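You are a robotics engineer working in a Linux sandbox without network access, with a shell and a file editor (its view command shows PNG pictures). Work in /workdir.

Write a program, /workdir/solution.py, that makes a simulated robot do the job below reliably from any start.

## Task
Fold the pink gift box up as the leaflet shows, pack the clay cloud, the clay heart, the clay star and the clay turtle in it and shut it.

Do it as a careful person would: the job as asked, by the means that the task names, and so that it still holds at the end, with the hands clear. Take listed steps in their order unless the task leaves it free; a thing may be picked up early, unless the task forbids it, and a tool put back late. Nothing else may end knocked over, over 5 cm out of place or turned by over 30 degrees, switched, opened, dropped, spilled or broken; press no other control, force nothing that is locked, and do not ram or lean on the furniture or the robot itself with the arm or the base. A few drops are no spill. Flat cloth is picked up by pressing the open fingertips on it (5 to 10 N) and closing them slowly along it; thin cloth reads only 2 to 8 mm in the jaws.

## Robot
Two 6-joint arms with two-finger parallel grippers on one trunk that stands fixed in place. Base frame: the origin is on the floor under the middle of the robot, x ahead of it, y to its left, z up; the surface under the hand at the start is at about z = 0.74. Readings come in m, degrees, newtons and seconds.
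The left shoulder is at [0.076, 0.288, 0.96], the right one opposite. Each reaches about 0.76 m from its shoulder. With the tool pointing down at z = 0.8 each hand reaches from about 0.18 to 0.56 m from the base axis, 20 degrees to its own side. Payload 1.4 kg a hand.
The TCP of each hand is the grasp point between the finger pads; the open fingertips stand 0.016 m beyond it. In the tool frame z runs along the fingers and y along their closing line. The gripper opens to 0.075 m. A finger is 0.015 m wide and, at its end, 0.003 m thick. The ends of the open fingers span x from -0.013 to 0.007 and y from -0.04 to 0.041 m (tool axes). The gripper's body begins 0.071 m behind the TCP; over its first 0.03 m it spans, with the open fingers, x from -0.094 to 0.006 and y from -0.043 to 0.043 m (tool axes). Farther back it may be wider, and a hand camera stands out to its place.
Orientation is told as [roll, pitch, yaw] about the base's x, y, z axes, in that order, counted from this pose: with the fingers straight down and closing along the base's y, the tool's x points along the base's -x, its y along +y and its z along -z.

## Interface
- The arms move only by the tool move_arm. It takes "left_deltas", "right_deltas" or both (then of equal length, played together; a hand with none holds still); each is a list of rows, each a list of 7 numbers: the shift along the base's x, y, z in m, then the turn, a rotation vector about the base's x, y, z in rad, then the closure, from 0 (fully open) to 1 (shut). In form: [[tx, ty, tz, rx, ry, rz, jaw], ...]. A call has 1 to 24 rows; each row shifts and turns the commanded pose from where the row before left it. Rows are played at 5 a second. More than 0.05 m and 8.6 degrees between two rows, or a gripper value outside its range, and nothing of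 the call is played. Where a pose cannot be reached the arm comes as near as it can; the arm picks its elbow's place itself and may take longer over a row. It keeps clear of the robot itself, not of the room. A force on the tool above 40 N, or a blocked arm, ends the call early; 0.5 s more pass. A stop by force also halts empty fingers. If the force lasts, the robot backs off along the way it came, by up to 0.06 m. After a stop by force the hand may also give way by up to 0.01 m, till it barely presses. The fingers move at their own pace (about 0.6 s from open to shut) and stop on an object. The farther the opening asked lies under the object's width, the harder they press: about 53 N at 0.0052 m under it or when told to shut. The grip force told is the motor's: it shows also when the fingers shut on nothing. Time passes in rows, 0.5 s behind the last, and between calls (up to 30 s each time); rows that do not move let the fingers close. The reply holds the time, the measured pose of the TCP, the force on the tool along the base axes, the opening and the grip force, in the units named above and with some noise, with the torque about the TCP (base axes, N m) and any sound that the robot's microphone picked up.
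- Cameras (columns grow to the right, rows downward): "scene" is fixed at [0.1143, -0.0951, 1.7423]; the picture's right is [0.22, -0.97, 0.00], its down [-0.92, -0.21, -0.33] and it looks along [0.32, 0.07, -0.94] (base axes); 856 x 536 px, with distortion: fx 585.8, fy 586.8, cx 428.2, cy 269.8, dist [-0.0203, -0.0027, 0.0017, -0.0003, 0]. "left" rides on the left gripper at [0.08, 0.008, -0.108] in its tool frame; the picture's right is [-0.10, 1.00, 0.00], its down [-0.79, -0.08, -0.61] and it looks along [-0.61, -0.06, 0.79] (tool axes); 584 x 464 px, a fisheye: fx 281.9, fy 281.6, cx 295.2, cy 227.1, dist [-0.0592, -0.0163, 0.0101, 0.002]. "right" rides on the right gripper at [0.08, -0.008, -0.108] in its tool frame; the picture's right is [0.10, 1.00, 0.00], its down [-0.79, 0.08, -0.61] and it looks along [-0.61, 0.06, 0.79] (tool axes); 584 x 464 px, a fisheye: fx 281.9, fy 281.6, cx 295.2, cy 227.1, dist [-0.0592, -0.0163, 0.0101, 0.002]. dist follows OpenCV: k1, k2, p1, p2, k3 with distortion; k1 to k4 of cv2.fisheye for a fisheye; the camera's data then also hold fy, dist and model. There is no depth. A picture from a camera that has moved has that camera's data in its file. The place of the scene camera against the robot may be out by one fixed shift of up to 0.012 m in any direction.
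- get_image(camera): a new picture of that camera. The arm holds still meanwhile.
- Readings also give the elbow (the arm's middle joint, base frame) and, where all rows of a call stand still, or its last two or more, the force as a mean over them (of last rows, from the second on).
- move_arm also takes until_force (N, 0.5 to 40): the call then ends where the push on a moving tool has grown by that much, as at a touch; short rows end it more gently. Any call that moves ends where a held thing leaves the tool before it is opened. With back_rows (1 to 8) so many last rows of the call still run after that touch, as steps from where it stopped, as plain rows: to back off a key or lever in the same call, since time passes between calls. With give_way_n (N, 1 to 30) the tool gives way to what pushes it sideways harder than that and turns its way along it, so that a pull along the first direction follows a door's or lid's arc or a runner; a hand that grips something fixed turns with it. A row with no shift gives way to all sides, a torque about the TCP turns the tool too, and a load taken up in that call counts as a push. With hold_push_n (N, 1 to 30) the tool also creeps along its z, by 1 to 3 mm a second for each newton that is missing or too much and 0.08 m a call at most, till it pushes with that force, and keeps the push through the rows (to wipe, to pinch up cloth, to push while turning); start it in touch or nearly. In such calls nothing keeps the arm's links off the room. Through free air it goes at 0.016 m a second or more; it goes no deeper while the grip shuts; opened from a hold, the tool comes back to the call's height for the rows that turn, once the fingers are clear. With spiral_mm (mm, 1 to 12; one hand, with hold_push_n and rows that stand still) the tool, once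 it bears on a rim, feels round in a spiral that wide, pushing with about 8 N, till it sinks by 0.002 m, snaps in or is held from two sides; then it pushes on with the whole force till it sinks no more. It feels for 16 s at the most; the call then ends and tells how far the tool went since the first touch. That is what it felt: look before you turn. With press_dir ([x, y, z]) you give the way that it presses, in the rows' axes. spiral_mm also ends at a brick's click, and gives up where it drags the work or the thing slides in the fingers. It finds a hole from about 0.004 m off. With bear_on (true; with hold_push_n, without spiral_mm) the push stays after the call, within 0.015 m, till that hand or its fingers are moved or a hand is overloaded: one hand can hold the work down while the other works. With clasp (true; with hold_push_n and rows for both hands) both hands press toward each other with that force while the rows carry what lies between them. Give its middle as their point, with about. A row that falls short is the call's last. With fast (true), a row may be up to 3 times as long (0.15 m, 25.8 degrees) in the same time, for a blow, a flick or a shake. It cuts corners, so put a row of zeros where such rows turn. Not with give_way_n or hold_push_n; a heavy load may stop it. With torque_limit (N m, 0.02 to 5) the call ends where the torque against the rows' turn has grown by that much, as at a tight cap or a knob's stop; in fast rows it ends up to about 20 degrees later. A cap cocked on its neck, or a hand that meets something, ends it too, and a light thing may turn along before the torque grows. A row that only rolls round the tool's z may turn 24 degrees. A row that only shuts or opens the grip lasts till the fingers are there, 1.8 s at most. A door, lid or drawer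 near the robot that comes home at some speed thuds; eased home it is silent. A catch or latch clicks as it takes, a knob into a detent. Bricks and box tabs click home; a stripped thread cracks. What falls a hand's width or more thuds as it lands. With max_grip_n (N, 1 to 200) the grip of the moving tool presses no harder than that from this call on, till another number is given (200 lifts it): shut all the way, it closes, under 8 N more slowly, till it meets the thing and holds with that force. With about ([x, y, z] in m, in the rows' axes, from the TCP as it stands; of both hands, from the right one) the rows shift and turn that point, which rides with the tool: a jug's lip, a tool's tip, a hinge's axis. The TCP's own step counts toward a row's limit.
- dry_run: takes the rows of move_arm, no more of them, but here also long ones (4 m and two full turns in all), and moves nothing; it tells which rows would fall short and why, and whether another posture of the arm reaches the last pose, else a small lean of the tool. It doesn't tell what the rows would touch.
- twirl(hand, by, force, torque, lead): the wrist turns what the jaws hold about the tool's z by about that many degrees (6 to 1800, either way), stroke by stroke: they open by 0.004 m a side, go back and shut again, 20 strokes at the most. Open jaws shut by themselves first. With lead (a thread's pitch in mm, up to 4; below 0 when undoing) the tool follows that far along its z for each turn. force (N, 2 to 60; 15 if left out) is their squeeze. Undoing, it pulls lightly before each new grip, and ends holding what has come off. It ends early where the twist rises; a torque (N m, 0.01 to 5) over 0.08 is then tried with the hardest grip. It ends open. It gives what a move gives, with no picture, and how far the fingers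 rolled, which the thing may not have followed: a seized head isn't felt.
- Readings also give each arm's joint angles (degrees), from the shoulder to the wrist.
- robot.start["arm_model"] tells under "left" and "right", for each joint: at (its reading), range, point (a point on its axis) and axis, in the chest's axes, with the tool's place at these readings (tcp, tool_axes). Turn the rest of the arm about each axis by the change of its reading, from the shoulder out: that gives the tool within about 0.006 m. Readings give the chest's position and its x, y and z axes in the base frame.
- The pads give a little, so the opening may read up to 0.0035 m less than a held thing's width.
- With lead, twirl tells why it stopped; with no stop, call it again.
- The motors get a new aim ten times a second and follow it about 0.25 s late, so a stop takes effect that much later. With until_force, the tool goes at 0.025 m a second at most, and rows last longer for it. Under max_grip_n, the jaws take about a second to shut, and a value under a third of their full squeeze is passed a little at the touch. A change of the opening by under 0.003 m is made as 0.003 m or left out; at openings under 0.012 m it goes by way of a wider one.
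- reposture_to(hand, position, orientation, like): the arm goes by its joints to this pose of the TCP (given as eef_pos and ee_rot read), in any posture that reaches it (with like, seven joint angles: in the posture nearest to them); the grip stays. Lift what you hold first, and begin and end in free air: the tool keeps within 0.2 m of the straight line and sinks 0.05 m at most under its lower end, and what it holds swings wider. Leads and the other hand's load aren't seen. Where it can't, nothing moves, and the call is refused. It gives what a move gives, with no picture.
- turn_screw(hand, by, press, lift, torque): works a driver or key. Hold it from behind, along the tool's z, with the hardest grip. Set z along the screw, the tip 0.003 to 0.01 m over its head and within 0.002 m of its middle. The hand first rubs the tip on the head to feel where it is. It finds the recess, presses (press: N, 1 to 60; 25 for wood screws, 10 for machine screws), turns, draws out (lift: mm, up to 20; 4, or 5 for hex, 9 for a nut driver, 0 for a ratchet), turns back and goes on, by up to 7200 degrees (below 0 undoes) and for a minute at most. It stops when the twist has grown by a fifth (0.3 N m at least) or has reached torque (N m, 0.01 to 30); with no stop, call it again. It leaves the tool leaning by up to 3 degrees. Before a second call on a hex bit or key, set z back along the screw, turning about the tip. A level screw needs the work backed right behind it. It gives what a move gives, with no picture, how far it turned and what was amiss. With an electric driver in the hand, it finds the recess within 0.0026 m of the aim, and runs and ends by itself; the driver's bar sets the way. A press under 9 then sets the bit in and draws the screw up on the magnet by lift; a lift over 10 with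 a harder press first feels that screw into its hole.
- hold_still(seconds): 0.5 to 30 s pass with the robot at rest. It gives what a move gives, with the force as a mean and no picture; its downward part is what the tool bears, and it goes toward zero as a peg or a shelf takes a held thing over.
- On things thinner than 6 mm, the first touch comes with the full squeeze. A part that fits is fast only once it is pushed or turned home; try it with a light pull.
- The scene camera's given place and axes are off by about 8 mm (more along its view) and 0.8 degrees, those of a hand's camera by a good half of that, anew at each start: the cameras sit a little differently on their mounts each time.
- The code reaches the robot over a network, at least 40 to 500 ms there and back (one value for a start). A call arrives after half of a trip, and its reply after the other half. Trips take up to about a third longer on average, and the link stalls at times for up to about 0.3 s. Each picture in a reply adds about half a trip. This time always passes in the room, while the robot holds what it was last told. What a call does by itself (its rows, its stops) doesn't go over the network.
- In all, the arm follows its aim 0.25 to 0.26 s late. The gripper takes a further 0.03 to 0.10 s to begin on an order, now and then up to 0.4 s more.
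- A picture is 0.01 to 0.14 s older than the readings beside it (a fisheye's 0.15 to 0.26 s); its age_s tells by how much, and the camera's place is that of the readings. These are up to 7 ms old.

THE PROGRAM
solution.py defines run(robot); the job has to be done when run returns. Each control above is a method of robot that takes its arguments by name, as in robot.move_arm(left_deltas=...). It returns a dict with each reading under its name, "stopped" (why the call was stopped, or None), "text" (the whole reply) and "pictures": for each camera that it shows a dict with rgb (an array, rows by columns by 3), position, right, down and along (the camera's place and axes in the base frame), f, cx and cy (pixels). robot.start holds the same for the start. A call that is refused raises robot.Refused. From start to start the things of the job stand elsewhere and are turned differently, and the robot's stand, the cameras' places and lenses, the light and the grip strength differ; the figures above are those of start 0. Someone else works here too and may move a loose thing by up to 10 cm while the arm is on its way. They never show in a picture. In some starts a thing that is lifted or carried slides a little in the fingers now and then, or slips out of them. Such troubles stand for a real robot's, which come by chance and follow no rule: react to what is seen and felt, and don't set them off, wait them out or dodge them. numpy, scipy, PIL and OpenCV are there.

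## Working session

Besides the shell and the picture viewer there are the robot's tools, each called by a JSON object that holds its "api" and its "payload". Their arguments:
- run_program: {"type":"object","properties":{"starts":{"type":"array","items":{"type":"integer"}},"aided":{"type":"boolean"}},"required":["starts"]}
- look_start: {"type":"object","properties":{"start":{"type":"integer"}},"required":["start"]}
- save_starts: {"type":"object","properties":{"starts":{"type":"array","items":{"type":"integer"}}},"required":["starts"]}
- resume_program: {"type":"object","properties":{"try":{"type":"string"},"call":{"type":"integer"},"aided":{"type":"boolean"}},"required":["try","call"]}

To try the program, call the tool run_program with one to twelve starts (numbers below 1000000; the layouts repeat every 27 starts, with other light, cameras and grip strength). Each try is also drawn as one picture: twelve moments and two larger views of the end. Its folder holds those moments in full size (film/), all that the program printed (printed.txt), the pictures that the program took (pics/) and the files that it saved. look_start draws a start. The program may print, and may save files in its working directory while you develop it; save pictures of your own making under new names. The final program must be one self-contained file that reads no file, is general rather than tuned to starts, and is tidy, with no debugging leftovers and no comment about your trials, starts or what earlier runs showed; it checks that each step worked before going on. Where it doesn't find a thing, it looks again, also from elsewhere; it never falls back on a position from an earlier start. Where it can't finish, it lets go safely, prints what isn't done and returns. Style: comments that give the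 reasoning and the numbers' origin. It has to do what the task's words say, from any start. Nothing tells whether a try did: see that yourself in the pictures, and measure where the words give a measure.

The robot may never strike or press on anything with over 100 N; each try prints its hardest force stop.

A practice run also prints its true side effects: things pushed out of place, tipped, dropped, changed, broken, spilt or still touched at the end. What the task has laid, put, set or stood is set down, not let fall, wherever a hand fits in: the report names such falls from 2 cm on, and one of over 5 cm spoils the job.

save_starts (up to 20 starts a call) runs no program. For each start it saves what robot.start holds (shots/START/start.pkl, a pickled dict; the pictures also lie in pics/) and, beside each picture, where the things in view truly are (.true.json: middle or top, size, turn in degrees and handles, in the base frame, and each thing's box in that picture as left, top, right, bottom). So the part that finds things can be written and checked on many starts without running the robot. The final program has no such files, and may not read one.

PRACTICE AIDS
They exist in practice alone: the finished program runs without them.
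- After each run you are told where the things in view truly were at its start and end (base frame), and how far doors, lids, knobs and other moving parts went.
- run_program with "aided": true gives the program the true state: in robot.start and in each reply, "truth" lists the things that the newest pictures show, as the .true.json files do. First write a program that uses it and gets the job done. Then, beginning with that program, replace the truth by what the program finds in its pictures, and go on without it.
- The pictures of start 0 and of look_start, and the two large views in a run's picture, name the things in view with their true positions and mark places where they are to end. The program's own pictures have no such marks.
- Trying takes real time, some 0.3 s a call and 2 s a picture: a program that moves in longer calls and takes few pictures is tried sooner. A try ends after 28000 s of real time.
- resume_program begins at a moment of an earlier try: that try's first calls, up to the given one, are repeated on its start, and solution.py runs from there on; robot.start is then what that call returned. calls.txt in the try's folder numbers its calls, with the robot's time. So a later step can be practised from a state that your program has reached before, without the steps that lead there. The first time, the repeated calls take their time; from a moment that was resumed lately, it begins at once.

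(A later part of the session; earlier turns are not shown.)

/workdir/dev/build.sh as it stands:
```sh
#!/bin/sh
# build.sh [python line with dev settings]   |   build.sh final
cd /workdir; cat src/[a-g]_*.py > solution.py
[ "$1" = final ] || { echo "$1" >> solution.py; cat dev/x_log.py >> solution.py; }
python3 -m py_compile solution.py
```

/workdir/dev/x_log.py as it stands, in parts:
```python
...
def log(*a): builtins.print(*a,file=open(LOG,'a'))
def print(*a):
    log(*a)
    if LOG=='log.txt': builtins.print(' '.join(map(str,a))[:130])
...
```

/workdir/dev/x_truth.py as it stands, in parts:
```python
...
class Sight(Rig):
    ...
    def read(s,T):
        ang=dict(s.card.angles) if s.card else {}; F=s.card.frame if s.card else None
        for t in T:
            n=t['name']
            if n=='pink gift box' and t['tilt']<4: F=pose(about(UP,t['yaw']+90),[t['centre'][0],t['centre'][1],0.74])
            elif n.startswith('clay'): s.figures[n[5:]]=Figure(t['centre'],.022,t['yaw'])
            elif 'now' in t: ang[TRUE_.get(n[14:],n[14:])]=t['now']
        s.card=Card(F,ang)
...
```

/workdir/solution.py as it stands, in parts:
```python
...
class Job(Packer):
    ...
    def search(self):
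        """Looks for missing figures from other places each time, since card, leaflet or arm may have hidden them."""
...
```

{"api": "run_program", "payload": {"starts": [96,100,111,212,205,207,204,211,76,98], "aided": true}}

```text
start 96: the program ran to its end; ended at 1060 s after 594 calls; force stops 0; side effects: none; picture: runs/080_start96/film.png
truly, at the start (base frame, m): pink gift box middle [0.391, -0.077, 0.741], turned -80.0 degrees; clay cloud middle [0.441, 0.287, 0.749], turned 59.0 degrees; pink gift box inside top [0.393, -0.077, 0.743], turned -80.0 degrees; clay heart middle [0.538, 0.203, 0.749], turned -160.0 degrees; clay star middle [0.724, -0.168, 0.749], turned -41.0 degrees; clay turtle middle [0.531, -0.236, 0.749], turned -69.0 degrees; pink gift box left side middle [0.373, 0.024, 0.741], turned to -0.0 degrees (shut 90.0, open 0.0); pink gift box left front ear middle [0.268, 0.005, 0.741], turned to -0.0 degrees (shut 90.0, open 0.0); pink gift box front wall middle [0.286, -0.096, 0.741], turned to -0.0 degrees (shut 90.0, open 0.0); pink gift box right front ear middle [0.304, -0.196, 0.741], turned to -0.0 degrees (shut 90.0, open 0.0); pink gift box wall top middle [0.257, -0.101, 0.741], turned to -0.0 degrees (shut 90.0, open 0.0); pink gift box inner wall middle [0.229, -0.106, 0.741], turned to 0.0 degrees (shut 90.0, open 0.0); pink gift box left back ear middle [0.478, 0.042, 0.741], turned to 0.0 degrees (shut 90.0, open 0.0); pink gift box right side middle [0.409, -0.177, 0.741], turned to -0.0 degrees (shut 90.0, open 0.0); pink gift box back wall middle [0.497, -0.058, 0.741], turned to -0.0 degrees (shut 90.0, open 0.0); pink gift box right back ear middle [0.514, -0.158, 0.741], turned to 0.0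 degrees (shut 90.0, open 0.0)
truly, at the end (base frame, m): pink gift box middle [0.395, -0.078, 0.742], turned -79.0 degrees; clay cloud middle [0.441, 0.287, 0.749], turned 59.0 degrees; pink gift box inside top [0.397, -0.078, 0.743], turned -79.0 degrees; clay heart middle [0.538, 0.203, 0.749], turned -160.0 degrees; clay star middle [0.281, 0.385, 0.749], turned 98.0 degrees; clay turtle middle [0.531, -0.236, 0.749], turned -69.0 degrees; pink gift box right front ear middle [0.309, -0.199, 0.742], turned to 0.0 degrees (shut 90.0, open 0.0); pink gift box inner wall middle [0.234, -0.109, 0.742], turned to -0.0 degrees (shut 90.0, open 0.0); pink gift box wall top middle [0.262, -0.104, 0.742], turned to -0.0 degrees (shut 90.0, open 0.0); pink gift box right side middle [0.414, -0.179, 0.742], turned to -0.0 degrees (shut 90.0, open 0.0); pink gift box front wall middle [0.29, -0.098, 0.742], turned to 0.0 degrees (shut 90.0, open 0.0); pink gift box left front ear middle [0.27, 0.002, 0.742], turned to 0.0 degrees (shut 90.0, open 0.0); pink gift box left side middle [0.376, 0.022, 0.742], turned to -0.0 degrees (shut 90.0, open 0.0); pink gift box right back ear middle [0.519, -0.158, 0.742], turned to -0.0 degrees (shut 90.0, open 0.0); pink gift box left back ear middle [0.481, 0.042, 0.742], turned to 0.0 degrees (shut 90.0, open 0.0); pink gift box back wall middle [0.501, -0.058, 0.742], turned to -0.0 degrees (shut 90.0, open 0.0)
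truly, parts that move: pink gift box left side turns from 90 (shut) to 0 (open) degrees: -0 at the start, -0 to -0 on the way, -0 at the end; pink gift box left front ear turns from 90 (shut) to 0 (open) degrees: -0 at the start, -0 to -0 on the way, 0 at the end; pink gift box front wall turns from 90 (shut) to 0 (open) degrees: -0 at the start, -0 to -0 on the way, 0 at the end; pink gift box right front ear turns from 90 (shut) to 0 (open) degrees: -0 at the start, -0 to -0 on the way, 0 at the end; pink gift box wall top turns from 90 (shut) to 0 (open) degrees: -0 at the start, -0 to -0 on the way, -0 at the end; pink gift box inner wall turns from 90 (shut) to 0 (open) degrees: 0 at the start, 0 to 0 on the way, -0 at the end; pink gift box left back ear turns from 90 (shut) to 0 (open) degrees: 0 at the start, 0 to 0 on the way, 0 at the end; pink gift box right side turns from 90 (shut) to 0 (open) degrees: -0 at the start, -0 to -0 on the way, -0 at the end
28 of 32
The box is folded, packed and shut.

start 100: the program ran to its end; ended at 168 s after 87 calls; force stops 0; side effects: none; picture: runs/080_start100/film.png
truly, at the start (base frame, m): pink gift box middle [0.35, 0.018, 0.741], turned -93.0 degrees; clay cloud middle [0.424, 0.207, 0.749], turned -146.0 degrees; pink gift box inside top [0.352, 0.018, 0.743], turned -93.0 degrees; clay heart middle [0.338, 0.32, 0.749], turned 172.0 degrees; clay star middle [0.479, -0.173, 0.749], turned -18.0 degrees; clay turtle middle [0.369, -0.171, 0.749], turned 141.0 degrees; pink gift box left side middle [0.356, 0.12, 0.741], turned to -0.0 degrees (shut 90.0, open 0.0); pink gift box left front ear middle [0.249, 0.126, 0.741], turned to -0.0 degrees (shut 90.0, open 0.0); pink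 gift box left back ear middle [0.462, 0.114, 0.741], turned to 0.0 degrees (shut 90.0, open 0.0); pink gift box front wall middle [0.243, 0.025, 0.741], turned to -0.0 degrees (shut 90.0, open 0.0); pink gift box wall top middle [0.214, 0.026, 0.741], turned to -0.0 degrees (shut 90.0, open 0.0); pink gift box back wall middle [0.457, 0.012, 0.741], turned to -0.0 degrees (shut 90.0, open 0.0); pink gift box inner wall middle [0.185, 0.028, 0.741], turned to 0.0 degrees (shut 90.0, open 0.0); pink gift box left lid wing middle [0.567, 0.097, 0.741], turned to 0.0 degrees (shut 90.0, open 0.0); pink gift box right side middle [0.344, -0.084, 0.741], turned to -0.0 degrees (shut 90.0, open 0.0); pink gift box lid middle [0.559, 0.006, 0.741], turned to 0.0 degrees (shut 90.0, open 0.0)
truly, at the end (base frame, m): pink gift box middle [0.35, 0.018, 0.741], turned -93.0 degrees; clay cloud middle [0.424, 0.207, 0.749], turned -146.0 degrees; pink gift box inside top [0.352, 0.018, 0.743], turned -93.0 degrees; clay heart middle [0.338, 0.32, 0.749], turned 172.0 degrees; clay star middle [0.479, -0.173, 0.749], turned -18.0 degrees; clay turtle middle [0.369, -0.171, 0.749], turned 141.0 degrees; pink gift box left front ear middle [0.249, 0.126, 0.741], turned to -0.0 degrees (shut 90.0, open 0.0); pink gift box left side middle [0.356, 0.12, 0.741], turned to -0.0 degrees (shut 90.0, open 0.0); pink gift box right front ear middle [0.237, -0.077, 0.741], turned to -0.0 degrees (shut 90.0, open 0.0); pink gift box right side middle [0.344, -0.084, 0.741], turned to -0.0 degrees (shut 90.0, open 0.0); pink gift box left back ear middle [0.462, 0.114, 0.741], turned to 0.0 degrees (shut 90.0, open 0.0); pink gift box front wall middle [0.243, 0.025, 0.741], turned to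 -0.0 degrees (shut 90.0, open 0.0); pink gift box wall top middle [0.214, 0.026, 0.741], turned to -0.0 degrees (shut 90.0, open 0.0); pink gift box inner wall middle [0.185, 0.028, 0.741], turned to 0.0 degrees (shut 90.0, open 0.0); pink gift box right back ear middle [0.45, -0.09, 0.741], turned to 0.0 degrees (shut 90.0, open 0.0); box leaflet middle [0.662, 0.368, 0.873], turned -84.0 degrees
truly, parts that move: pink gift box left side turns from 90 (shut) to 0 (open) degrees: -0 at the start, -0 to -0 on the way, -0 at the end; pink gift box left front ear turns from 90 (shut) to 0 (open) degrees: -0 at the start, -0 to -0 on the way, -0 at the end; pink gift box left back ear turns from 90 (shut) to 0 (open) degrees: 0 at the start, 0 to 0 on the way, 0 at the end; pink gift box front wall turns from 90 (shut) to 0 (open) degrees: -0 at the start, -0 to -0 on the way, -0 at the end; pink gift box wall top turns from 90 (shut) to 0 (open) degrees: -0 at the start, -0 to -0 on the way, -0 at the end; pink gift box back wall turns from 90 (shut) to 0 (open) degrees: -0 at the start, -0 to -0 on the way, -0 at the end; pink gift box inner wall turns from 90 (shut) to 0 (open) degrees: 0 at the start, 0 to 0 on the way, 0 at the end; pink gift box left lid wing turns from 90 (shut) to 0 (open) degrees: 0 at the start, 0 to 0 on the way, 0 at the end
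0 of 4
The box is folded, packed and shut.

start 111: the program ran to its end; ended at 964 s after 551 calls; force stops 0; side effects: none; picture: runs/080_start111/film.png
truly, at the start (base frame, m): pink gift box middle [0.416, -0.057, 0.741], turned 170.0 degrees; clay cloud middle [0.644, 0.155, 0.749], turned 78.0 degrees; pink gift box inside top [0.416, -0.059, 0.743], turned 170.0 degrees; clay heart middle [0.587, -0.27, 0.749], turned -73.0 degrees; clay star middle [0.262, -0.202, 0.749], turned -92.0 degrees; clay turtle middle [0.22, -0.063, 0.749], turned 86.0 degrees; pink gift box right front ear middle [0.334, 0.066, 0.741], turned to -0.0 degrees (shut 90.0, open 0.0); pink gift box right lid wing middle [0.29, -0.251, 0.741], turned to 0.0 degrees (shut 90.0, open 0.0); pink gift box right side middle [0.316, -0.04, 0.741], turned to -0.0 degrees (shut 90.0, open 0.0); pink gift box lid middle [0.381, -0.264, 0.741], turned to 0.0 degrees (shut 90.0, open 0.0); pink gift box right back ear middle [0.298, -0.145, 0.741], turned to 0.0 degrees (shut 90.0, open 0.0); pink gift box back wall middle [0.398, -0.163, 0.741], turned to -0.0 degrees (shut 90.0, open 0.0); pink gift box lid flap middle [0.364, -0.359, 0.741], turned to 0.0 degrees (shut 90.0, open 0.0); pink gift box front wall middle [0.435, 0.048, 0.741], turned to -0.0 degrees (shut 90.0, open 0.0); pink gift box wall top middle [0.44, 0.077, 0.741], turned to -0.0 degrees (shut 90.0, open 0.0); pink gift box inner wall middle [0.445, 0.105, 0.741], turned to 0.0 degrees (shut 90.0, open 0.0)
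truly, at the end (base frame, m): pink gift box middle [0.413, -0.059, 0.742], turned 170.0 degrees; clay cloud middle [0.644, 0.155, 0.749], turned 78.0 degrees; pink gift box inside top [0.412, -0.06, 0.743], turned 170.0 degrees; clay heart middle [0.587, -0.27, 0.749], turned -73.0 degrees; clay star middle [0.33, 0.142, 0.749], turned -153.0 degrees; clay turtle middle [0.22, -0.063, 0.749], turned 86.0 degrees; pink gift box right lid wing middle [0.285, -0.252, 0.742], turned to -0.0 degrees (shut 90.0, open 0.0); pink gift box lid flap middle [0.359, -0.36, 0.742], turned to 0.0 degrees (shut 90.0, open 0.0); pink gift box lid middle [0.376, -0.265, 0.742], turned to 0.0 degrees (shut 90.0, open 0.0); pink gift box right back ear middle [0.293, -0.146, 0.742], turned to 0.0 degrees (shut 90.0, open 0.0); pink gift box back wall middle [0.394, -0.164, 0.742], turned to -0.0 degrees (shut 90.0, open 0.0); pink gift box left lid wing middle [0.465, -0.284, 0.742], turned to 0.0 degrees (shut 90.0, open 0.0); pink gift box right front ear middle [0.331, 0.065, 0.742], turned to 0.0 degrees (shut 90.0, open 0.0); pink gift box right side middle [0.312, -0.041, 0.742], turned to 0.0 degrees (shut 90.0, open 0.0); pink gift box left back ear middle [0.494, -0.182, 0.742], turned to -0.0 degrees (shut 90.0, open 0.0); pink gift box inner wall middle [0.442, 0.103, 0.742], turned to -0.0 degrees (shut 90.0, open 0.0)
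truly, parts that move: pink gift box right front ear turns from 90 (shut) to 0 (open) degrees: -0 at the start, -0 to -0 on the way, 0 at the end; pink gift box right lid wing turns from 90 (shut) to 0 (open) degrees: 0 at the start, 0 to 0 on the way, -0 at the end; pink gift box right side turns from 90 (shut) to 0 (open) degrees: -0 at the start, -0 to -0 on the way, 0 at the end; pink gift box lid turns from 90 (shut) to 0 (open) degrees: 0 at the start, 0 to 0 on the way, 0 at the end; pink gift box right back ear turns from 90 (shut) to 0 (open) degrees: 0 at the start, 0 to 0 on the way, 0 at the end; pink gift box back wall turns from 90 (shut) to 0 (open) degrees: -0 at the start, -0 to -0 on the way, -0 at the end; pink gift box lid flap turns from 90 (shut) to 0 (open) degrees: 0 at the start, 0 to 0 on the way, 0 at the end; pink gift box front wall turns from 90 (shut) to 0 (open) degrees: -0 at the start, -0 to -0 on the way, 0 at the end
25 of 32
The box is folded, packed and shut.

start 212: the program ran to its end; ended at 984 s after 536 calls; force stops 0; side effects: charm star was dropped, not set down; clay star was let fall 7 cm into its place; picture: runs/080_start212/film.png
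truly, at the start (base frame, m): pink gift box middle [0.342, -0.066, 0.741], turned -100.0 degrees; clay cloud middle [0.328, 0.141, 0.749], turned -33.0 degrees; pink gift box inside top [0.344, -0.066, 0.743], turned -100.0 degrees; clay heart middle [0.494, 0.191, 0.749], turned -65.0 degrees; clay star middle [0.444, -0.276, 0.749], turned 81.0 degrees; clay turtle middle [0.697, -0.238, 0.749], turned -87.0 degrees; pink gift box left front ear middle [0.255, 0.053, 0.741], turned to -0.0 degrees (shut 90.0, open 0.0); pink gift box left side middle [0.36, 0.035, 0.741], turned to -0.0 degrees (shut 90.0, open 0.0); pink gift box front wall middle [0.237, -0.047, 0.741], turned to -0.0 degrees (shut 90.0, open 0.0); pink gift box wall top middle [0.208, -0.042, 0.741], turned to -0.0 degrees (shut 90.0, open 0.0); pink gift box inner wall middle [0.18, -0.037, 0.741], turned to 0.0 degrees (shut 90.0, open 0.0); pink gift box left back ear middle [0.465, 0.015, 0.741], turned to 0.0 degrees (shut 90.0, open 0.0); pink gift box right front ear middle [0.218, -0.147, 0.741], turned to -0.0 degrees (shut 90.0, open 0.0); pink gift box back wall middle [0.448, -0.085, 0.741], turned to -0.0 degrees (shut 90.0, open 0.0); pink gift box right side middle [0.324, -0.167, 0.741], turned to -0.0 degrees (shut 90.0, open 0.0); pink gift box left lid wing middle [0.568, -0.014, 0.741], turned to 0.0 degrees (shut 90.0, open 0.0)
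truly, at the end (base frame, m): pink gift box middle [0.342, -0.066, 0.741], turned -100.0 degrees; clay cloud middle [0.328, 0.141, 0.749], turned -33.0 degrees; pink gift box inside top [0.344, -0.066, 0.743], turned -100.0 degrees; clay heart middle [0.494, 0.191, 0.749], turned -65.0 degrees; clay star middle [0.294, -0.235, 0.749], turned -113.0 degrees; clay turtle middle [0.697, -0.238, 0.749], turned -87.0 degrees; pink gift box right side middle [0.324, -0.167, 0.741], turned to -0.0 degrees (shut 90.0, open 0.0); pink gift box right front ear middle [0.218, -0.147, 0.741], turned to -0.0 degrees (shut 90.0, open 0.0); pink gift box right back ear middle [0.429, -0.185, 0.741], turned to 0.0 degrees (shut 90.0, open 0.0); pink gift box left front ear middle [0.255, 0.053, 0.741], turned to -0.0 degrees (shut 90.0, open 0.0); pink gift box front wall middle [0.237, -0.047, 0.741], turned to -0.0 degrees (shut 90.0, open 0.0); pink gift box wall top middle [0.208, -0.042, 0.741], turned to -0.0 degrees (shut 90.0, open 0.0); pink gift box inner wall middle [0.18, -0.037, 0.741], turned to 0.0 degrees (shut 90.0, open 0.0); pink gift box left side middle [0.36, 0.035, 0.741], turned to -0.0 degrees (shut 90.0, open 0.0); pink gift box back wall middle [0.448, -0.085, 0.741], turned to -0.0 degrees (shut 90.0, open 0.0); pink gift box right lid wing middle [0.535, -0.194, 0.741], turned to 0.0 degrees (shut 90.0, open 0.0)
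truly, parts that move: pink gift box left front ear turns from 90 (shut) to 0 (open) degrees: -0 at the start, -0 to -0 on the way, -0 at the end; pink gift box left side turns from 90 (shut) to 0 (open) degrees: -0 at the start, -0 to -0 on the way, -0 at the end; pink gift box front wall turns from 90 (shut) to 0 (open) degrees: -0 at the start, -0 to -0 on the way, -0 at the end; pink gift box wall top turns from 90 (shut) to 0 (open) degrees: -0 at the start, -0 to -0 on the way, -0 at the end; pink gift box inner wall turns from 90 (shut) to 0 (open) degrees: 0 at the start, 0 to 0 on the way, 0 at the end; pink gift box left back ear turns from 90 (shut) to 0 (open) degrees: 0 at the start, 0 to 0 on the way, 0 at the end; pink gift box right front ear turns from 90 (shut) to 0 (open) degrees: -0 at the start, -0 to -0 on the way, -0 at the end; pink gift box back wall turns from 90 (shut) to 0 (open) degrees: -0 at the start, -0 to -0 on the way, -0 at the end
28 of 32
The box is folded, packed and shut.

start 205: the program ran to its end; ended at 1142 s after 579 calls; force stops 0; side effects: none; picture: runs/080_start205/film.png
truly, at the start (base frame, m): pink gift box middle [0.425, -0.007, 0.741], turned -93.0 degrees; clay cloud middle [0.34, 0.222, 0.749], turned -35.0 degrees; pink gift box inside top [0.427, -0.007, 0.743], turned -93.0 degrees; clay heart middle [0.467, 0.324, 0.749], turned -115.0 degrees; clay star middle [0.381, -0.269, 0.749], turned -31.0 degrees; clay turtle middle [0.458, -0.196, 0.749], turned -45.0 degrees; pink gift box left front ear middle [0.323, 0.101, 0.741], turned to -0.0 degrees (shut 90.0, open 0.0); pink gift box left side middle [0.431, 0.095, 0.741], turned to -0.0 degrees (shut 90.0, open 0.0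); pink gift box front wall middle [0.318, -0.001, 0.741], turned to -0.0 degrees (shut 90.0, open 0.0); pink gift box wall top middle [0.289, 0.001, 0.741], turned to -0.0 degrees (shut 90.0, open 0.0); pink gift box inner wall middle [0.261, 0.002, 0.741], turned to 0.0 degrees (shut 90.0, open 0.0); pink gift box left back ear middle [0.537, 0.089, 0.741], turned to 0.0 degrees (shut 90.0, open 0.0); pink gift box back wall middle [0.532, -0.013, 0.741], turned to -0.0 degrees (shut 90.0, open 0.0); pink gift box right front ear middle [0.312, -0.103, 0.741], turned to -0.0 degrees (shut 90.0, open 0.0); pink gift box right side middle [0.419, -0.109, 0.741], turned to -0.0 degrees (shut 90.0, open 0.0); pink gift box left lid wing middle [0.642, 0.073, 0.741], turned to 0.0 degrees (shut 90.0, open 0.0)
truly, at the end (base frame, m): pink gift box middle [0.425, -0.007, 0.741], turned -93.0 degrees; clay cloud middle [0.34, 0.222, 0.749], turned -35.0 degrees; pink gift box inside top [0.427, -0.007, 0.743], turned -93.0 degrees; clay heart middle [0.467, 0.324, 0.749], turned -115.0 degrees; clay star middle [0.362, -0.207, 0.749], turned 179.0 degrees; clay turtle middle [0.458, -0.196, 0.749], turned -45.0 degrees; pink gift box right front ear middle [0.312, -0.103, 0.741], turned to -0.0 degrees (shut 90.0, open 0.0); pink gift box left front ear middle [0.323, 0.101, 0.741], turned to -0.0 degrees (shut 90.0, open 0.0); pink gift box right side middle [0.419, -0.109, 0.741], turned to -0.0 degrees (shut 90.0, open 0.0); pink gift box left side middle [0.431, 0.095, 0.741], turned to -0.0 degrees (shut 90.0, open 0.0); pink gift box inner wall middle [0.261, 0.002, 0.741], turned to 0.0 degrees (shut 90.0, open 0.0); pink gift box wall top middle [0.289, 0.001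, 0.741], turned to -0.0 degrees (shut 90.0, open 0.0); pink gift box front wall middle [0.318, -0.001, 0.741], turned to -0.0 degrees (shut 90.0, open 0.0); pink gift box right back ear middle [0.526, -0.115, 0.741], turned to 0.0 degrees (shut 90.0, open 0.0); pink gift box left back ear middle [0.537, 0.089, 0.741], turned to 0.0 degrees (shut 90.0, open 0.0)
truly, parts that move: pink gift box left front ear turns from 90 (shut) to 0 (open) degrees: -0 at the start, -0 to -0 on the way, -0 at the end; pink gift box left side turns from 90 (shut) to 0 (open) degrees: -0 at the start, -0 to -0 on the way, -0 at the end; pink gift box front wall turns from 90 (shut) to 0 (open) degrees: -0 at the start, -0 to -0 on the way, -0 at the end; pink gift box wall top turns from 90 (shut) to 0 (open) degrees: -0 at the start, -0 to -0 on the way, -0 at the end; pink gift box inner wall turns from 90 (shut) to 0 (open) degrees: 0 at the start, 0 to 0 on the way, 0 at the end; pink gift box left back ear turns from 90 (shut) to 0 (open) degrees: 0 at the start, 0 to 0 on the way, 0 at the end; pink gift box back wall turns from 90 (shut) to 0 (open) degrees: -0 at the start, -0 to -0 on the way, -0 at the end; pink gift box right front ear turns from 90 (shut) to 0 (open) degrees: -0 at the start, -0 to -0 on the way, -0 at the end
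27 of 32
The box is folded, packed and shut.

start 207: the program ran to its end; ended at 891 s after 566 calls; force stops 0; side effects: none; picture: runs/080_start207/film.png
truly, at the start (base frame, m): pink gift box middle [0.363, -0.071, 0.741], turned -89.0 degrees; clay cloud middle [0.473, 0.233, 0.749], turned -168.0 degrees; pink gift box inside top [0.364, -0.071, 0.743], turned -89.0 degrees; clay heart middle [0.348, 0.13, 0.749], turned 173.0 degrees; clay star middle [0.62, -0.231, 0.749], turned -148.0 degrees; clay turtle middle [0.556, -0.3, 0.749], turned 151.0 degrees; pink gift box left side middle [0.361, 0.031, 0.741], turned to -0.0 degrees (shut 90.0, open 0.0); pink gift box left front ear middle [0.253, 0.029, 0.741], turned to -0.0 degrees (shut 90.0, open 0.0); pink gift box left back ear middle [0.468, 0.033, 0.741], turned to 0.0 degrees (shut 90.0, open 0.0); pink gift box front wall middle [0.256, -0.073, 0.741], turned to -0.0 degrees (shut 90.0, open 0.0); pink gift box wall top middle [0.227, -0.073, 0.741], turned to -0.0 degrees (shut 90.0, open 0.0); pink gift box inner wall middle [0.198, -0.074, 0.741], turned to 0.0 degrees (shut 90.0, open 0.0); pink gift box back wall middle [0.47, -0.069, 0.741], turned to -0.0 degrees (shut 90.0, open 0.0); pink gift box left lid wing middle [0.573, 0.025, 0.741], turned to 0.0 degrees (shut 90.0, open 0.0); pink gift box right front ear middle [0.257, -0.175, 0.741], turned to -0.0 degrees (shut 90.0, open 0.0); pink gift box right side middle [0.365, -0.173, 0.741], turned to -0.0 degrees (shut 90.0, open 0.0)
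truly, at the end (base frame, m): pink gift box middle [0.363, -0.071, 0.741], turned -89.0 degrees; clay cloud middle [0.473, 0.233, 0.749], turned -168.0 degrees; pink gift box inside top [0.364, -0.071, 0.743], turned -89.0 degrees; clay heart middle [0.348, 0.13, 0.749], turned 173.0 degrees; clay star middle [0.479, -0.263, 0.748], turned 33.0 degrees; clay turtle middle [0.556, -0.3, 0.749], turned 151.0 degrees; pink gift box right front ear middle [0.257, -0.175, 0.741], turned to -0.0 degrees (shut 90.0, open 0.0); pink gift box right side middle [0.365, -0.173, 0.741], turned to -0.0 degrees (shut 90.0, open 0.0); pink gift box front wall middle [0.256, -0.073, 0.741], turned to -0.0 degrees (shut 90.0, open 0.0); pink gift box wall top middle [0.227, -0.073, 0.741], turned to -0.0 degrees (shut 90.0, open 0.0); pink gift box right back ear middle [0.472, -0.171, 0.741], turned to 0.0 degrees (shut 90.0, open 0.0); pink gift box inner wall middle [0.198, -0.074, 0.741], turned to 0.0 degrees (shut 90.0, open 0.0); pink gift box left front ear middle [0.253, 0.029, 0.741], turned to -0.0 degrees (shut 90.0, open 0.0); pink gift box left side middle [0.361, 0.031, 0.741], turned to -0.0 degrees (shut 90.0, open 0.0); pink gift box back wall middle [0.47, -0.069, 0.741], turned to -0.0 degrees (shut 90.0, open 0.0); pink gift box right lid wing middle [0.577, -0.158, 0.741], turned to 0.0 degrees (shut 90.0, open 0.0)
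truly, parts that move: pink gift box left side turns from 90 (shut) to 0 (open) degrees: -0 at the start, -0 to -0 on the way, -0 at the end; pink gift box left front ear turns from 90 (shut) to 0 (open) degrees: -0 at the start, -0 to -0 on the way, -0 at the end; pink gift box left back ear turns from 90 (shut) to 0 (open) degrees: 0 at the start, 0 to 0 on the way, 0 at the end; pink gift box front wall turns from 90 (shut) to 0 (open) degrees: -0 at the start, -0 to -0 on the way, -0 at the end; pink gift box wall top turns from 90 (shut) to 0 (open) degrees: -0 at the start, -0 to -0 on the way, -0 at the end; pink gift box inner wall turns from 90 (shut) to 0 (open) degrees: 0 at the start, 0 to 0 on the way, 0 at the end; pink gift box back wall turns from 90 (shut) to 0 (open) degrees: -0 at the start, -0 to -0 on the way, -0 at the end; pink gift box left lid wing turns from 90 (shut) to 0 (open) degrees: 0 at the start, 0 to 0 on the way, 0 at the end
28 of 32
The box is folded, packed and shut.

start 204: the program ran to its end; ended at 1087 s after 601 calls; force stops 0; side effects: none; picture: runs/080_start204/film.png
truly, at the start (base frame, m): pink gift box middle [0.391, -0.077, 0.741], turned -80.0 degrees; clay cloud middle [0.441, 0.287, 0.749], turned 59.0 degrees; pink gift box inside top [0.393, -0.077, 0.743], turned -80.0 degrees; clay heart middle [0.538, 0.203, 0.749], turned -160.0 degrees; clay star middle [0.724, -0.168, 0.749], turned -41.0 degrees; clay turtle middle [0.531, -0.236, 0.749], turned -69.0 degrees; pink gift box left side middle [0.373, 0.024, 0.741], turned to -0.0 degrees (shut 90.0, open 0.0); pink gift box left front ear middle [0.268, 0.005, 0.741], turned to -0.0 degrees (shut 90.0, open 0.0); pink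 gift box left back ear middle [0.478, 0.042, 0.741], turned to 0.0 degrees (shut 90.0, open 0.0); pink gift box front wall middle [0.286, -0.096, 0.741], turned to -0.0 degrees (shut 90.0, open 0.0); pink gift box wall top middle [0.257, -0.101, 0.741], turned to -0.0 degrees (shut 90.0, open 0.0); pink gift box inner wall middle [0.229, -0.106, 0.741], turned to 0.0 degrees (shut 90.0, open 0.0); pink gift box back wall middle [0.497, -0.058, 0.741], turned to -0.0 degrees (shut 90.0, open 0.0); pink gift box left lid wing middle [0.584, 0.051, 0.741], turned to 0.0 degrees (shut 90.0, open 0.0); pink gift box right side middle [0.409, -0.177, 0.741], turned to -0.0 degrees (shut 90.0, open 0.0); pink gift box right front ear middle [0.304, -0.196, 0.741], turned to -0.0 degrees (shut 90.0, open 0.0)
truly, at the end (base frame, m): pink gift box middle [0.391, -0.077, 0.741], turned -80.0 degrees; clay cloud middle [0.441, 0.287, 0.749], turned 59.0 degrees; pink gift box inside top [0.393, -0.077, 0.743], turned -80.0 degrees; clay heart middle [0.538, 0.203, 0.749], turned -160.0 degrees; clay star middle [0.412, 0.361, 0.749], turned -44.0 degrees; clay turtle middle [0.531, -0.236, 0.749], turned -69.0 degrees; pink gift box right front ear middle [0.304, -0.196, 0.741], turned to -0.0 degrees (shut 90.0, open 0.0); pink gift box inner wall middle [0.229, -0.106, 0.741], turned to 0.0 degrees (shut 90.0, open 0.0); pink gift box right side middle [0.409, -0.177, 0.741], turned to -0.0 degrees (shut 90.0, open 0.0); pink gift box wall top middle [0.257, -0.101, 0.741], turned to -0.0 degrees (shut 90.0, open 0.0); pink gift box front wall middle [0.286, -0.096, 0.741], turned to -0.0 degrees (shut 90.0, open 0.0); pink gift box left front ear middle [0.268, 0.005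, 0.741], turned to -0.0 degrees (shut 90.0, open 0.0); pink gift box right back ear middle [0.514, -0.158, 0.741], turned to 0.0 degrees (shut 90.0, open 0.0); pink gift box left side middle [0.373, 0.024, 0.741], turned to -0.0 degrees (shut 90.0, open 0.0); pink gift box left back ear middle [0.478, 0.042, 0.741], turned to 0.0 degrees (shut 90.0, open 0.0); pink gift box back wall middle [0.497, -0.058, 0.741], turned to -0.0 degrees (shut 90.0, open 0.0)
truly, parts that move: pink gift box left side turns from 90 (shut) to 0 (open) degrees: -0 at the start, -0 to -0 on the way, -0 at the end; pink gift box left front ear turns from 90 (shut) to 0 (open) degrees: -0 at the start, -0 to -0 on the way, -0 at the end; pink gift box left back ear turns from 90 (shut) to 0 (open) degrees: 0 at the start, 0 to 0 on the way, 0 at the end; pink gift box front wall turns from 90 (shut) to 0 (open) degrees: -0 at the start, -0 to -0 on the way, -0 at the end; pink gift box wall top turns from 90 (shut) to 0 (open) degrees: -0 at the start, -0 to -0 on the way, -0 at the end; pink gift box inner wall turns from 90 (shut) to 0 (open) degrees: 0 at the start, 0 to 0 on the way, 0 at the end; pink gift box back wall turns from 90 (shut) to 0 (open) degrees: -0 at the start, -0 to -0 on the way, -0 at the end; pink gift box left lid wing turns from 90 (shut) to 0 (open) degrees: 0 at the start, 0 to 0 on the way, 0 at the end
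28 of 32
The box is folded, packed and shut.

start 211: the program ran to its end; ended at 983 s after 553 calls; force stops 0; side effects: none; picture: runs/080_start211/film.png
truly, at the start (base frame, m): pink gift box middle [0.452, -0.051, 0.741], turned -117.0 degrees; clay cloud middle [0.514, 0.162, 0.749], turned -30.0 degrees; pink gift box inside top [0.453, -0.051, 0.743], turned -117.0 degrees; clay heart middle [0.502, 0.307, 0.749], turned -28.0 degrees; clay star middle [0.645, -0.326, 0.749], turned 1.0 degrees; clay turtle middle [0.478, -0.332, 0.749], turned -115.0 degrees; pink gift box left front ear middle [0.402, 0.089, 0.741], turned to -0.0 degrees (shut 90.0, open 0.0); pink gift box inner wall middle [0.305, 0.024, 0.741], turned to 0.0 degrees (shut 90.0, open 0.0); pink gift box wall top middle [0.33, 0.011, 0.741], turned to -0.0 degrees (shut 90.0, open 0.0); pink gift box front wall middle [0.356, -0.002, 0.741], turned to -0.0 degrees (shut 90.0, open 0.0); pink gift box left side middle [0.498, 0.041, 0.741], turned to -0.0 degrees (shut 90.0, open 0.0); pink gift box right front ear middle [0.31, -0.093, 0.741], turned to -0.0 degrees (shut 90.0, open 0.0); pink gift box right side middle [0.406, -0.142, 0.741], turned to -0.0 degrees (shut 90.0, open 0.0); pink gift box left back ear middle [0.593, -0.008, 0.741], turned to 0.0 degrees (shut 90.0, open 0.0); pink gift box back wall middle [0.548, -0.099, 0.741], turned to -0.0 degrees (shut 90.0, open 0.0); pink gift box right back ear middle [0.501, -0.19, 0.741], turned to 0.0 degrees (shut 90.0, open 0.0)
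truly, at the end (base frame, m): pink gift box middle [0.452, -0.051, 0.741], turned -117.0 degrees; clay cloud middle [0.514, 0.162, 0.749], turned -30.0 degrees; pink gift box inside top [0.453, -0.051, 0.743], turned -117.0 degrees; clay heart middle [0.502, 0.307, 0.749], turned -28.0 degrees; clay star middle [0.345, -0.298, 0.749], turned -165.0 degrees; clay turtle middle [0.478, -0.332, 0.749], turned -115.0 degrees; pink gift box right side middle [0.406, -0.142, 0.741], turned to -0.0 degrees (shut 90.0, open 0.0); pink gift box right front ear middle [0.31, -0.093, 0.741], turned to 0.0 degrees (shut 90.0, open 0.0); pink gift box right back ear middle [0.501, -0.19, 0.741], turned to -0.0 degrees (shut 90.0, open 0.0); pink gift box left front ear middle [0.402, 0.089, 0.741], turned to -0.0 degrees (shut 90.0, open 0.0); pink gift box inner wall middle [0.305, 0.024, 0.741], turned to 0.0 degrees (shut 90.0, open 0.0); pink gift box wall top middle [0.33, 0.011, 0.741], turned to 0.0 degrees (shut 90.0, open 0.0); pink gift box front wall middle [0.356, -0.002, 0.741], turned to -0.0 degrees (shut 90.0, open 0.0); pink gift box right lid wing middle [0.6, -0.228, 0.741], turned to 0.0 degrees (shut 90.0, open 0.0); pink gift box back wall middle [0.548, -0.099, 0.741], turned to -0.0 degrees (shut 90.0, open 0.0); pink gift box left side middle [0.498, 0.041, 0.741], turned to -0.0 degrees (shut 90.0, open 0.0)
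truly, parts that move: pink gift box left front ear turns from 90 (shut) to 0 (open) degrees: -0 at the start, -0 to -0 on the way, -0 at the end; pink gift box inner wall turns from 90 (shut) to 0 (open) degrees: 0 at the start, 0 to 0 on the way, 0 at the end; pink gift box wall top turns from 90 (shut) to 0 (open) degrees: -0 at the start, -0 to -0 on the way, 0 at the end; pink gift box front wall turns from 90 (shut) to 0 (open) degrees: -0 at the start, -0 to -0 on the way, -0 at the end; pink gift box left side turns from 90 (shut) to 0 (open) degrees: -0 at the start, -0 to -0 on the way, -0 at the end; pink gift box right front ear turns from 90 (shut) to 0 (open) degrees: -0 at the start, -0 to -0 on the way, 0 at the end; pink gift box right side turns from 90 (shut) to 0 (open) degrees: -0 at the start, -0 to -0 on the way, -0 at the end; pink gift box left back ear turns from 90 (shut) to 0 (open) degrees: 0 at the start, 0 to 0 on the way, 0 at the end
25 of 32
The box is folded, packed and shut.

start 76: the program ran to its end; ended at 944 s after 546 calls; force stops 0; side effects: none; picture: runs/080_start76/film.png
truly, at the start (base frame, m): pink gift box middle [0.452, -0.051, 0.741], turned -117.0 degrees; clay cloud middle [0.514, 0.162, 0.749], turned -30.0 degrees; pink gift box inside top [0.453, -0.051, 0.743], turned -117.0 degrees; clay heart middle [0.502, 0.307, 0.749], turned -28.0 degrees; clay star middle [0.645, -0.326, 0.749], turned 1.0 degrees; clay turtle middle [0.478, -0.332, 0.749], turned -115.0 degrees; pink gift box inner wall middle [0.305, 0.024, 0.741], turned to 0.0 degrees (shut 90.0, open 0.0); pink gift box left front ear middle [0.402, 0.089, 0.741], turned to -0.0 degrees (shut 90.0, open 0.0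); pink gift box wall top middle [0.33, 0.011, 0.741], turned to -0.0 degrees (shut 90.0, open 0.0); pink gift box front wall middle [0.356, -0.002, 0.741], turned to -0.0 degrees (shut 90.0, open 0.0); pink gift box left side middle [0.498, 0.041, 0.741], turned to -0.0 degrees (shut 90.0, open 0.0); pink gift box right front ear middle [0.31, -0.093, 0.741], turned to -0.0 degrees (shut 90.0, open 0.0); pink gift box right side middle [0.406, -0.142, 0.741], turned to -0.0 degrees (shut 90.0, open 0.0); pink gift box left back ear middle [0.593, -0.008, 0.741], turned to 0.0 degrees (shut 90.0, open 0.0); pink gift box back wall middle [0.548, -0.099, 0.741], turned to -0.0 degrees (shut 90.0, open 0.0); pink gift box right back ear middle [0.501, -0.19, 0.741], turned to 0.0 degrees (shut 90.0, open 0.0)
truly, at the end (base frame, m): pink gift box middle [0.452, -0.051, 0.741], turned -117.0 degrees; clay cloud middle [0.514, 0.162, 0.749], turned -30.0 degrees; pink gift box inside top [0.453, -0.051, 0.743], turned -117.0 degrees; clay heart middle [0.502, 0.307, 0.749], turned -28.0 degrees; clay star middle [0.307, -0.2, 0.749], turned 119.0 degrees; clay turtle middle [0.478, -0.332, 0.749], turned -115.0 degrees; pink gift box right front ear middle [0.31, -0.093, 0.741], turned to -0.0 degrees (shut 90.0, open 0.0); pink gift box right side middle [0.406, -0.142, 0.741], turned to -0.0 degrees (shut 90.0, open 0.0); pink gift box right back ear middle [0.501, -0.19, 0.741], turned to 0.0 degrees (shut 90.0, open 0.0); pink gift box left front ear middle [0.402, 0.089, 0.741], turned to -0.0 degrees (shut 90.0, open 0.0); pink gift box inner wall middle [0.305, 0.024, 0.741], turned to 0.0 degrees (shut 90.0, open 0.0); pink gift box wall top middle [0.33,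 0.011, 0.741], turned to -0.0 degrees (shut 90.0, open 0.0); pink gift box front wall middle [0.356, -0.002, 0.741], turned to -0.0 degrees (shut 90.0, open 0.0); pink gift box right lid wing middle [0.6, -0.228, 0.741], turned to 0.0 degrees (shut 90.0, open 0.0); pink gift box back wall middle [0.548, -0.099, 0.741], turned to -0.0 degrees (shut 90.0, open 0.0); pink gift box left side middle [0.498, 0.041, 0.741], turned to -0.0 degrees (shut 90.0, open 0.0)
truly, parts that move: pink gift box inner wall turns from 90 (shut) to 0 (open) degrees: 0 at the start, 0 to 0 on the way, 0 at the end; pink gift box left front ear turns from 90 (shut) to 0 (open) degrees: -0 at the start, -0 to -0 on the way, -0 at the end; pink gift box wall top turns from 90 (shut) to 0 (open) degrees: -0 at the start, -0 to -0 on the way, -0 at the end; pink gift box front wall turns from 90 (shut) to 0 (open) degrees: -0 at the start, -0 to -0 on the way, -0 at the end; pink gift box left side turns from 90 (shut) to 0 (open) degrees: -0 at the start, -0 to -0 on the way, -0 at the end; pink gift box right front ear turns from 90 (shut) to 0 (open) degrees: -0 at the start, -0 to -0 on the way, -0 at the end; pink gift box right side turns from 90 (shut) to 0 (open) degrees: -0 at the start, -0 to -0 on the way, -0 at the end; pink gift box left back ear turns from 90 (shut) to 0 (open) degrees: 0 at the start, 0 to 0 on the way, 0 at the end
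25 of 32
The box is folded, packed and shut.

start 98: the program ran to its end; ended at 945 s after 541 calls; force stops 0; side effects: none; picture: runs/080_start98/film.png
truly, at the start (base frame, m): pink gift box middle [0.313, -0.11, 0.741], turned -106.0 degrees; clay cloud middle [0.481, 0.097, 0.749], turned -7.0 degrees; pink gift box inside top [0.315, -0.11, 0.743], turned -106.0 degrees; clay heart middle [0.399, 0.048, 0.749], turned -7.0 degrees; clay star middle [0.595, -0.299, 0.749], turned 74.0 degrees; clay turtle middle [0.248, -0.301, 0.749], turned -80.0 degrees; pink gift box right back ear middle [0.388, -0.237, 0.741], turned to 0.0 degrees (shut 90.0, open 0.0); pink gift box right side middle [0.285, -0.208, 0.741], turned to -0.0 degrees (shut 90.0, open 0.0); pink gift box left front ear middle [0.238, 0.018, 0.741], turned to -0.0 degrees (shut 90.0, open 0.0); pink gift box left side middle [0.341, -0.012, 0.741], turned to -0.0 degrees (shut 90.0, open 0.0); pink gift box right lid wing middle [0.492, -0.257, 0.741], turned to 0.0 degrees (shut 90.0, open 0.0); pink gift box back wall middle [0.416, -0.139, 0.741], turned to -0.0 degrees (shut 90.0, open 0.0); pink gift box front wall middle [0.21, -0.08, 0.741], turned to -0.0 degrees (shut 90.0, open 0.0); pink gift box wall top middle [0.182, -0.072, 0.741], turned to -0.0 degrees (shut 90.0, open 0.0); pink gift box inner wall middle [0.155, -0.064, 0.741], turned to 0.0 degrees (shut 90.0, open 0.0); pink gift box right front ear middle [0.182, -0.178, 0.741], turned to -0.0 degrees (shut 90.0, open 0.0)
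truly, at the end (base frame, m): pink gift box middle [0.311, -0.107, 0.742], turned -106.0 degrees; clay cloud middle [0.481, 0.097, 0.749], turned -7.0 degrees; pink gift box inside top [0.312, -0.108, 0.743], turned -106.0 degrees; clay heart middle [0.399, 0.048, 0.749], turned -7.0 degrees; clay star middle [0.334, 0.324, 0.749], turned -174.0 degrees; clay turtle middle [0.248, -0.301, 0.749], turned -80.0 degrees; pink gift box right side middle [0.282, -0.205, 0.742], turned to -0.0 degrees (shut 90.0, open 0.0); pink gift box right front ear middle [0.179, -0.175, 0.742], turned to 0.0 degrees (shut 90.0, open 0.0); pink gift box right back ear middle [0.384, -0.235, 0.742], turned to 0.0 degrees (shut 90.0, open 0.0); pink gift box front wall middle [0.208, -0.077, 0.742], turned to 0.0 degrees (shut 90.0, open 0.0); pink gift box back wall middle [0.414, -0.138, 0.742], turned to -0.0 degrees (shut 90.0, open 0.0); pink gift box right lid wing middle [0.489, -0.255, 0.742], turned to -0.0 degrees (shut 90.0, open 0.0); pink gift box wall top middle [0.18, -0.069, 0.742], turned to -0.0 degrees (shut 90.0, open 0.0); pink gift box inner wall middle [0.153, -0.061, 0.742], turned to -0.0 degrees (shut 90.0, open 0.0); pink gift box left front ear middle [0.236, 0.021, 0.742], turned to 0.0 degrees (shut 90.0, open 0.0); pink gift box lid middle [0.511, -0.166, 0.742], turned to -0.0 degrees (shut 90.0, open 0.0)
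truly, parts that move: pink gift box right back ear turns from 90 (shut) to 0 (open) degrees: 0 at the start, 0 to 0 on the way, 0 at the end; pink gift box right side turns from 90 (shut) to 0 (open) degrees: -0 at the start, -0 to -0 on the way, -0 at the end; pink gift box left front ear turns from 90 (shut) to 0 (open) degrees: -0 at the start, -0 to -0 on the way, 0 at the end; pink gift box left side turns from 90 (shut) to 0 (open) degrees: -0 at the start, -0 to -0 on the way, -0 at the end; pink gift box right lid wing turns from 90 (shut) to 0 (open) degrees: 0 at the start, 0 to 0 on the way, -0 at the end; pink gift box back wall turns from 90 (shut) to 0 (open) degrees: -0 at the start, -0 to -0 on the way, -0 at the end; pink gift box front wall turns from 90 (shut) to 0 (open) degrees: -0 at the start, -0 to -0 on the way, 0 at the end; pink gift box wall top turns from 90 (shut) to 0 (open) degrees: -0 at the start, -0 to -0 on the way, -0 at the end
21 of 32
The box is folded, packed and shut.
```

```bash
cd /workdir; dev/build.sh final; cmp solution.py old/solution_077.py && echo restored; cat > /tmp/gx.py <<'E'
import glob,re,sys,ast,numpy as np,collections
R=[]
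for f in sorted(glob.glob('runs/%s_start*/log.txt'%sys.argv[1])):
    for blk in open(f).read().split('STEP ')[1:]:
        if 'VAR' not in blk: continue
        v=ast.literal_eval(blk[blk.index('{'):blk.index('}')+1])
        m=re.search(r'grasp (\d+) (\w+) (\w+) rel (\d+) lean (\d+) tilt (\S+) at \[(.*)\] tipz (\S+) op (\S+) g (\S+)',blk)
        t=re.search(r'Trouble (.*)',blk); thens=[float(x) for x in re.findall(r'then (\S+)',blk)]
        out='ok' if not t else 'left' if 'left the tool' in t[1] else 'miss' if 'is not in' in t[1] else 'other'
        if out=='other' or not m:
            R.append(dict(v,start=f.split('start')[1][:-8],out='other' if out in('other','ok') else out+'0',why=t and t[1][:50],op=None)); continue
        R.append(dict(v,start=f.split('start')[1][:-8],n=m[1],name=m[2],hand=m[3],rel=int(m[4])%36,lean=int(m[5]),tilt=m[6],at=[float(x) for x in m[7].split()],z=float(m[8]),op=float(m[9]),g=float(m[10]),thens=thens,out=out))
print(collections.Counter((r['out'],r.get('why')) for r in R))
G=[r for r in R if r['op'] is not None]
def tab(name,key):
    d=collections.defaultdict(list)
    for r in G: d[key(r)].append(r['out']!='ok')
    print(name,'  '.join(f'{k}: {sum(v)}/{len(v)}' for k,v in sorted(d.items(),key=lambda kv:kv[0])))
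for k in [k for k in G[0] if k in('grip','press','dx','hand','start','name','mode')]: tab(k,lambda r:r[k])
tab('yaw',lambda r:r['yaw']=='best'); tab('rel',lambda r:(r['rel']+3)%36//6*6); tab('lean',lambda r:r['lean']//5*5); tab('tipz',lambda r:int(np.floor(r['z']))); tab('x',lambda r:int(r['at'][0]//6*6)); tab('|y|',lambda r:int(abs(r['at'][1])//5*5)); tab('op',lambda r:int(r['op']//2*2)); tab('gp',lambda r:(r['grip'],r['press'])); tab('tilt',lambda r:float(r['tilt'])>20)
if len(sys.argv)>2:
  for r in G:
    if r['out']!='ok': print(r['start'],r['n'],r['hand'][0],r['grip'],r['press'],r['dx'],r['yaw'],'rel',r['rel'],'ln',r['lean'],r['tilt'],r['z'],r['op'],r['thens'],r['out'])
E
python3 /tmp/gx.py 080 v
```

```text
restored
Counter({('ok', None): 235, ('left', None): 32, ('miss', None): 15, ('other', 'no way to carry the star'): 4, ('left0', 'stopped in row 1 (right hand): the held thing left'): 4, ('other', 'the star is not where it was seen'): 1, ('left0', 'stopped in row 3 (right hand): the held thing left'): 1})
grip 7: 29/89  12: 13/102  22: 5/91
press 2.0: 8/84  4.0: 18/108  8.0: 21/90
dx -4: 8/107  0: 8/80  4: 31/95
start 111: 7/32  204: 4/32  205: 4/31  207: 3/31  211: 5/30  212: 3/31  76: 7/32  96: 3/31  98: 11/32
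name star: 47/282
hand left: 24/122  right: 23/160
yaw False: 21/149  True: 26/133
rel 0: 4/32  6: 3/24  12: 6/36  18: 21/121  24: 9/43  30: 4/26
lean 0: 47/281  10: 0/1
tipz -4: 1/8  -3: 7/40  -2: 27/139  -1: 12/88  0: 0/6  1: 0/1
x -36: 1/3  -30: 1/7  -24: 4/20  -18: 19/67  -12: 18/109  -6: 4/65  0: 0/11
|y| 0: 31/154  5: 10/72  10: 4/29  15: 1/13  20: 0/10  25: 1/4
op 0: 1/1  16: 0/3  18: 0/1  22: 0/2  26: 0/1  28: 1/8  30: 6/18  32: 10/32  34: 11/24  36: 3/160  38: 1/18  42: 1/1  46: 1/1  48: 1/1  50: 2/2  58: 1/1  60: 2/2  64: 2/2  66: 4/4
gp (7, 2.0): 4/27  (7, 4.0): 9/30  (7, 8.0): 16/32  (12, 2.0): 3/27  (12, 4.0): 6/46  (12, 8.0): 4/29  (22, 2.0): 1/30  (22, 4.0): 3/32  (22, 8.0): 1/29
tilt False: 47/268  True: 0/14
111 193 l 7 4.0 4 best rel 20 ln 0 0 -0.6 34.0 [] left
111 208 l 12 8.0 4 28 rel 24 ln 0 0 -0.7 32.2 [] left
111 333 l 7 4.0 4 19 rel 22 ln 0 0 -0.5 34.0 [] left
111 380 l 7 4.0 4 best rel 18 ln 0 0 -1.5 32.9 [] left
111 456 l 7 8.0 -4 17 rel 19 ln 0 0 -1.0 58.1 [46.6, 6.3] miss
111 474 l 7 8.0 -4 best rel 19 ln 0 0 -1.2 51.4 [37.7, 0.0] miss
111 541 l 7 8.0 0 22 rel 17 ln 0 0 -1.0 48.1 [34.4, 0.0] miss
204 114 l 12 4.0 4 best rel 21 ln 0 0 -0.4 33.8 [] left
204 129 l 7 8.0 0 best rel 12 ln 0 0 -0.5 67.7 [] miss
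204 545 l 7 4.0 4 best rel 19 ln 0 0 -1.5 35.1 [] left
204 575 l 7 8.0 -4 32 rel 30 ln 0 0 -0.9 61.7 [] miss
205 96 r 7 8.0 -4 24 rel 25 ln 1 0 -1.2 67.2 [] miss
205 342 r 7 8.0 -4 17 rel 31 ln 0 0 -1.5 46.8 [27.8, 0.0] miss
205 446 r 7 8.0 4 best rel 15 ln 0 0 -2.2 64.0 [] miss
205 513 r 7 8.0 -4 12 rel 29 ln 1 0 -2.3 67.6 [] miss
207 137 r 7 4.0 4 23 rel 22 ln 0 0 -3.1 28.9 [] left
207 266 r 22 4.0 4 best rel 20 ln 1 0 -2.4 35.7 [] left
207 309 r 22 2.0 4 best rel 13 ln 0 0 -1.5 31.3 [31.3] left
211 61 r 12 8.0 4 best rel 17 ln 0 0 -2.7 31.7 [] left
211 196 r 7 4.0 4 22 rel 24 ln 0 0 -3.0 30.2 [] left
211 427 r 7 8.0 4 best rel 22 ln 0 0 -1.7 43.2 [15.1, 0.0] miss
211 478 r 22 4.0 4 best rel 21 ln 0 0 -2.0 31.0 [31.0] left
211 524 r 7 2.0 4 5 rel 0 ln 0 0 -1.6 33.8 [] left
212 306 r 7 8.0 4 best rel 23 ln 1 0 -1.5 35.8 [35.8] left
212 446 r 12 2.0 4 best rel 16 ln 0 0 -0.4 32.0 [] left
212 506 r 7 8.0 4 29 rel 34 ln 0 0 -1.9 38.3 [] left
76 108 r 7 8.0 0 best rel 12 ln 0 0 -2.6 67.9 [] miss
76 122 r 12 8.0 4 best rel 12 ln 0 0 -2.6 31.3 [] left
76 167 r 22 8.0 4 best rel 19 ln 0 0 -1.8 33.9 [] left
76 241 r 12 4.0 4 best rel 15 ln 0 0 -1.8 35.1 [] left
76 344 r 12 2.0 0 2 rel 7 ln 0 0 -1.8 36.0 [] left
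76 484 r 7 4.0 4 28 rel 14 ln 0 0 -1.5 35.1 [] left
76 498 r 7 4.0 4 best rel 18 ln 0 0 -1.7 34.5 [] left
96 61 r 22 4.0 0 best rel 3 ln 0 0 -1.3 35.1 [] left
96 225 l 12 8.0 4 24 rel 31 ln 0 0 -1.8 34.0 [] left
96 445 l 7 4.0 4 best rel 17 ln 1 0 -0.4 30.2 [] left
98 76 l 7 8.0 0 15 rel 16 ln 1 0 -0.5 61.1 [] miss
98 89 l 7 8.0 -4 best rel 15 ln 0 0 -0.6 51.5 [37.6, 0.0] miss
98 106 l 12 4.0 0 best rel 3 ln 0 0 -1.2 37.0 [] left
98 133 l 12 4.0 4 best rel 16 ln 0 0 -1.2 32.3 [] left
98 147 l 7 2.0 4 25 rel 34 ln 0 0 -1.3 36.0 [] left
98 301 l 7 2.0 4 5 rel 9 ln 0 0 -1.9 33.7 [] left
98 317 l 7 8.0 -4 best rel 18 ln 1 0 -2.0 64.4 [] miss
98 332 l 12 4.0 4 33 rel 35 ln 1 0 -1.8 0.0 [] miss
98 358 l 12 4.0 4 10 rel 19 ln 0 0 -1.7 33.0 [] left
98 371 l 7 2.0 4 best rel 16 ln 0 0 -1.6 32.7 [] left
98 467 l 12 2.0 0 13 rel 16 ln 0 0 -1.4 34.7 [] left
```

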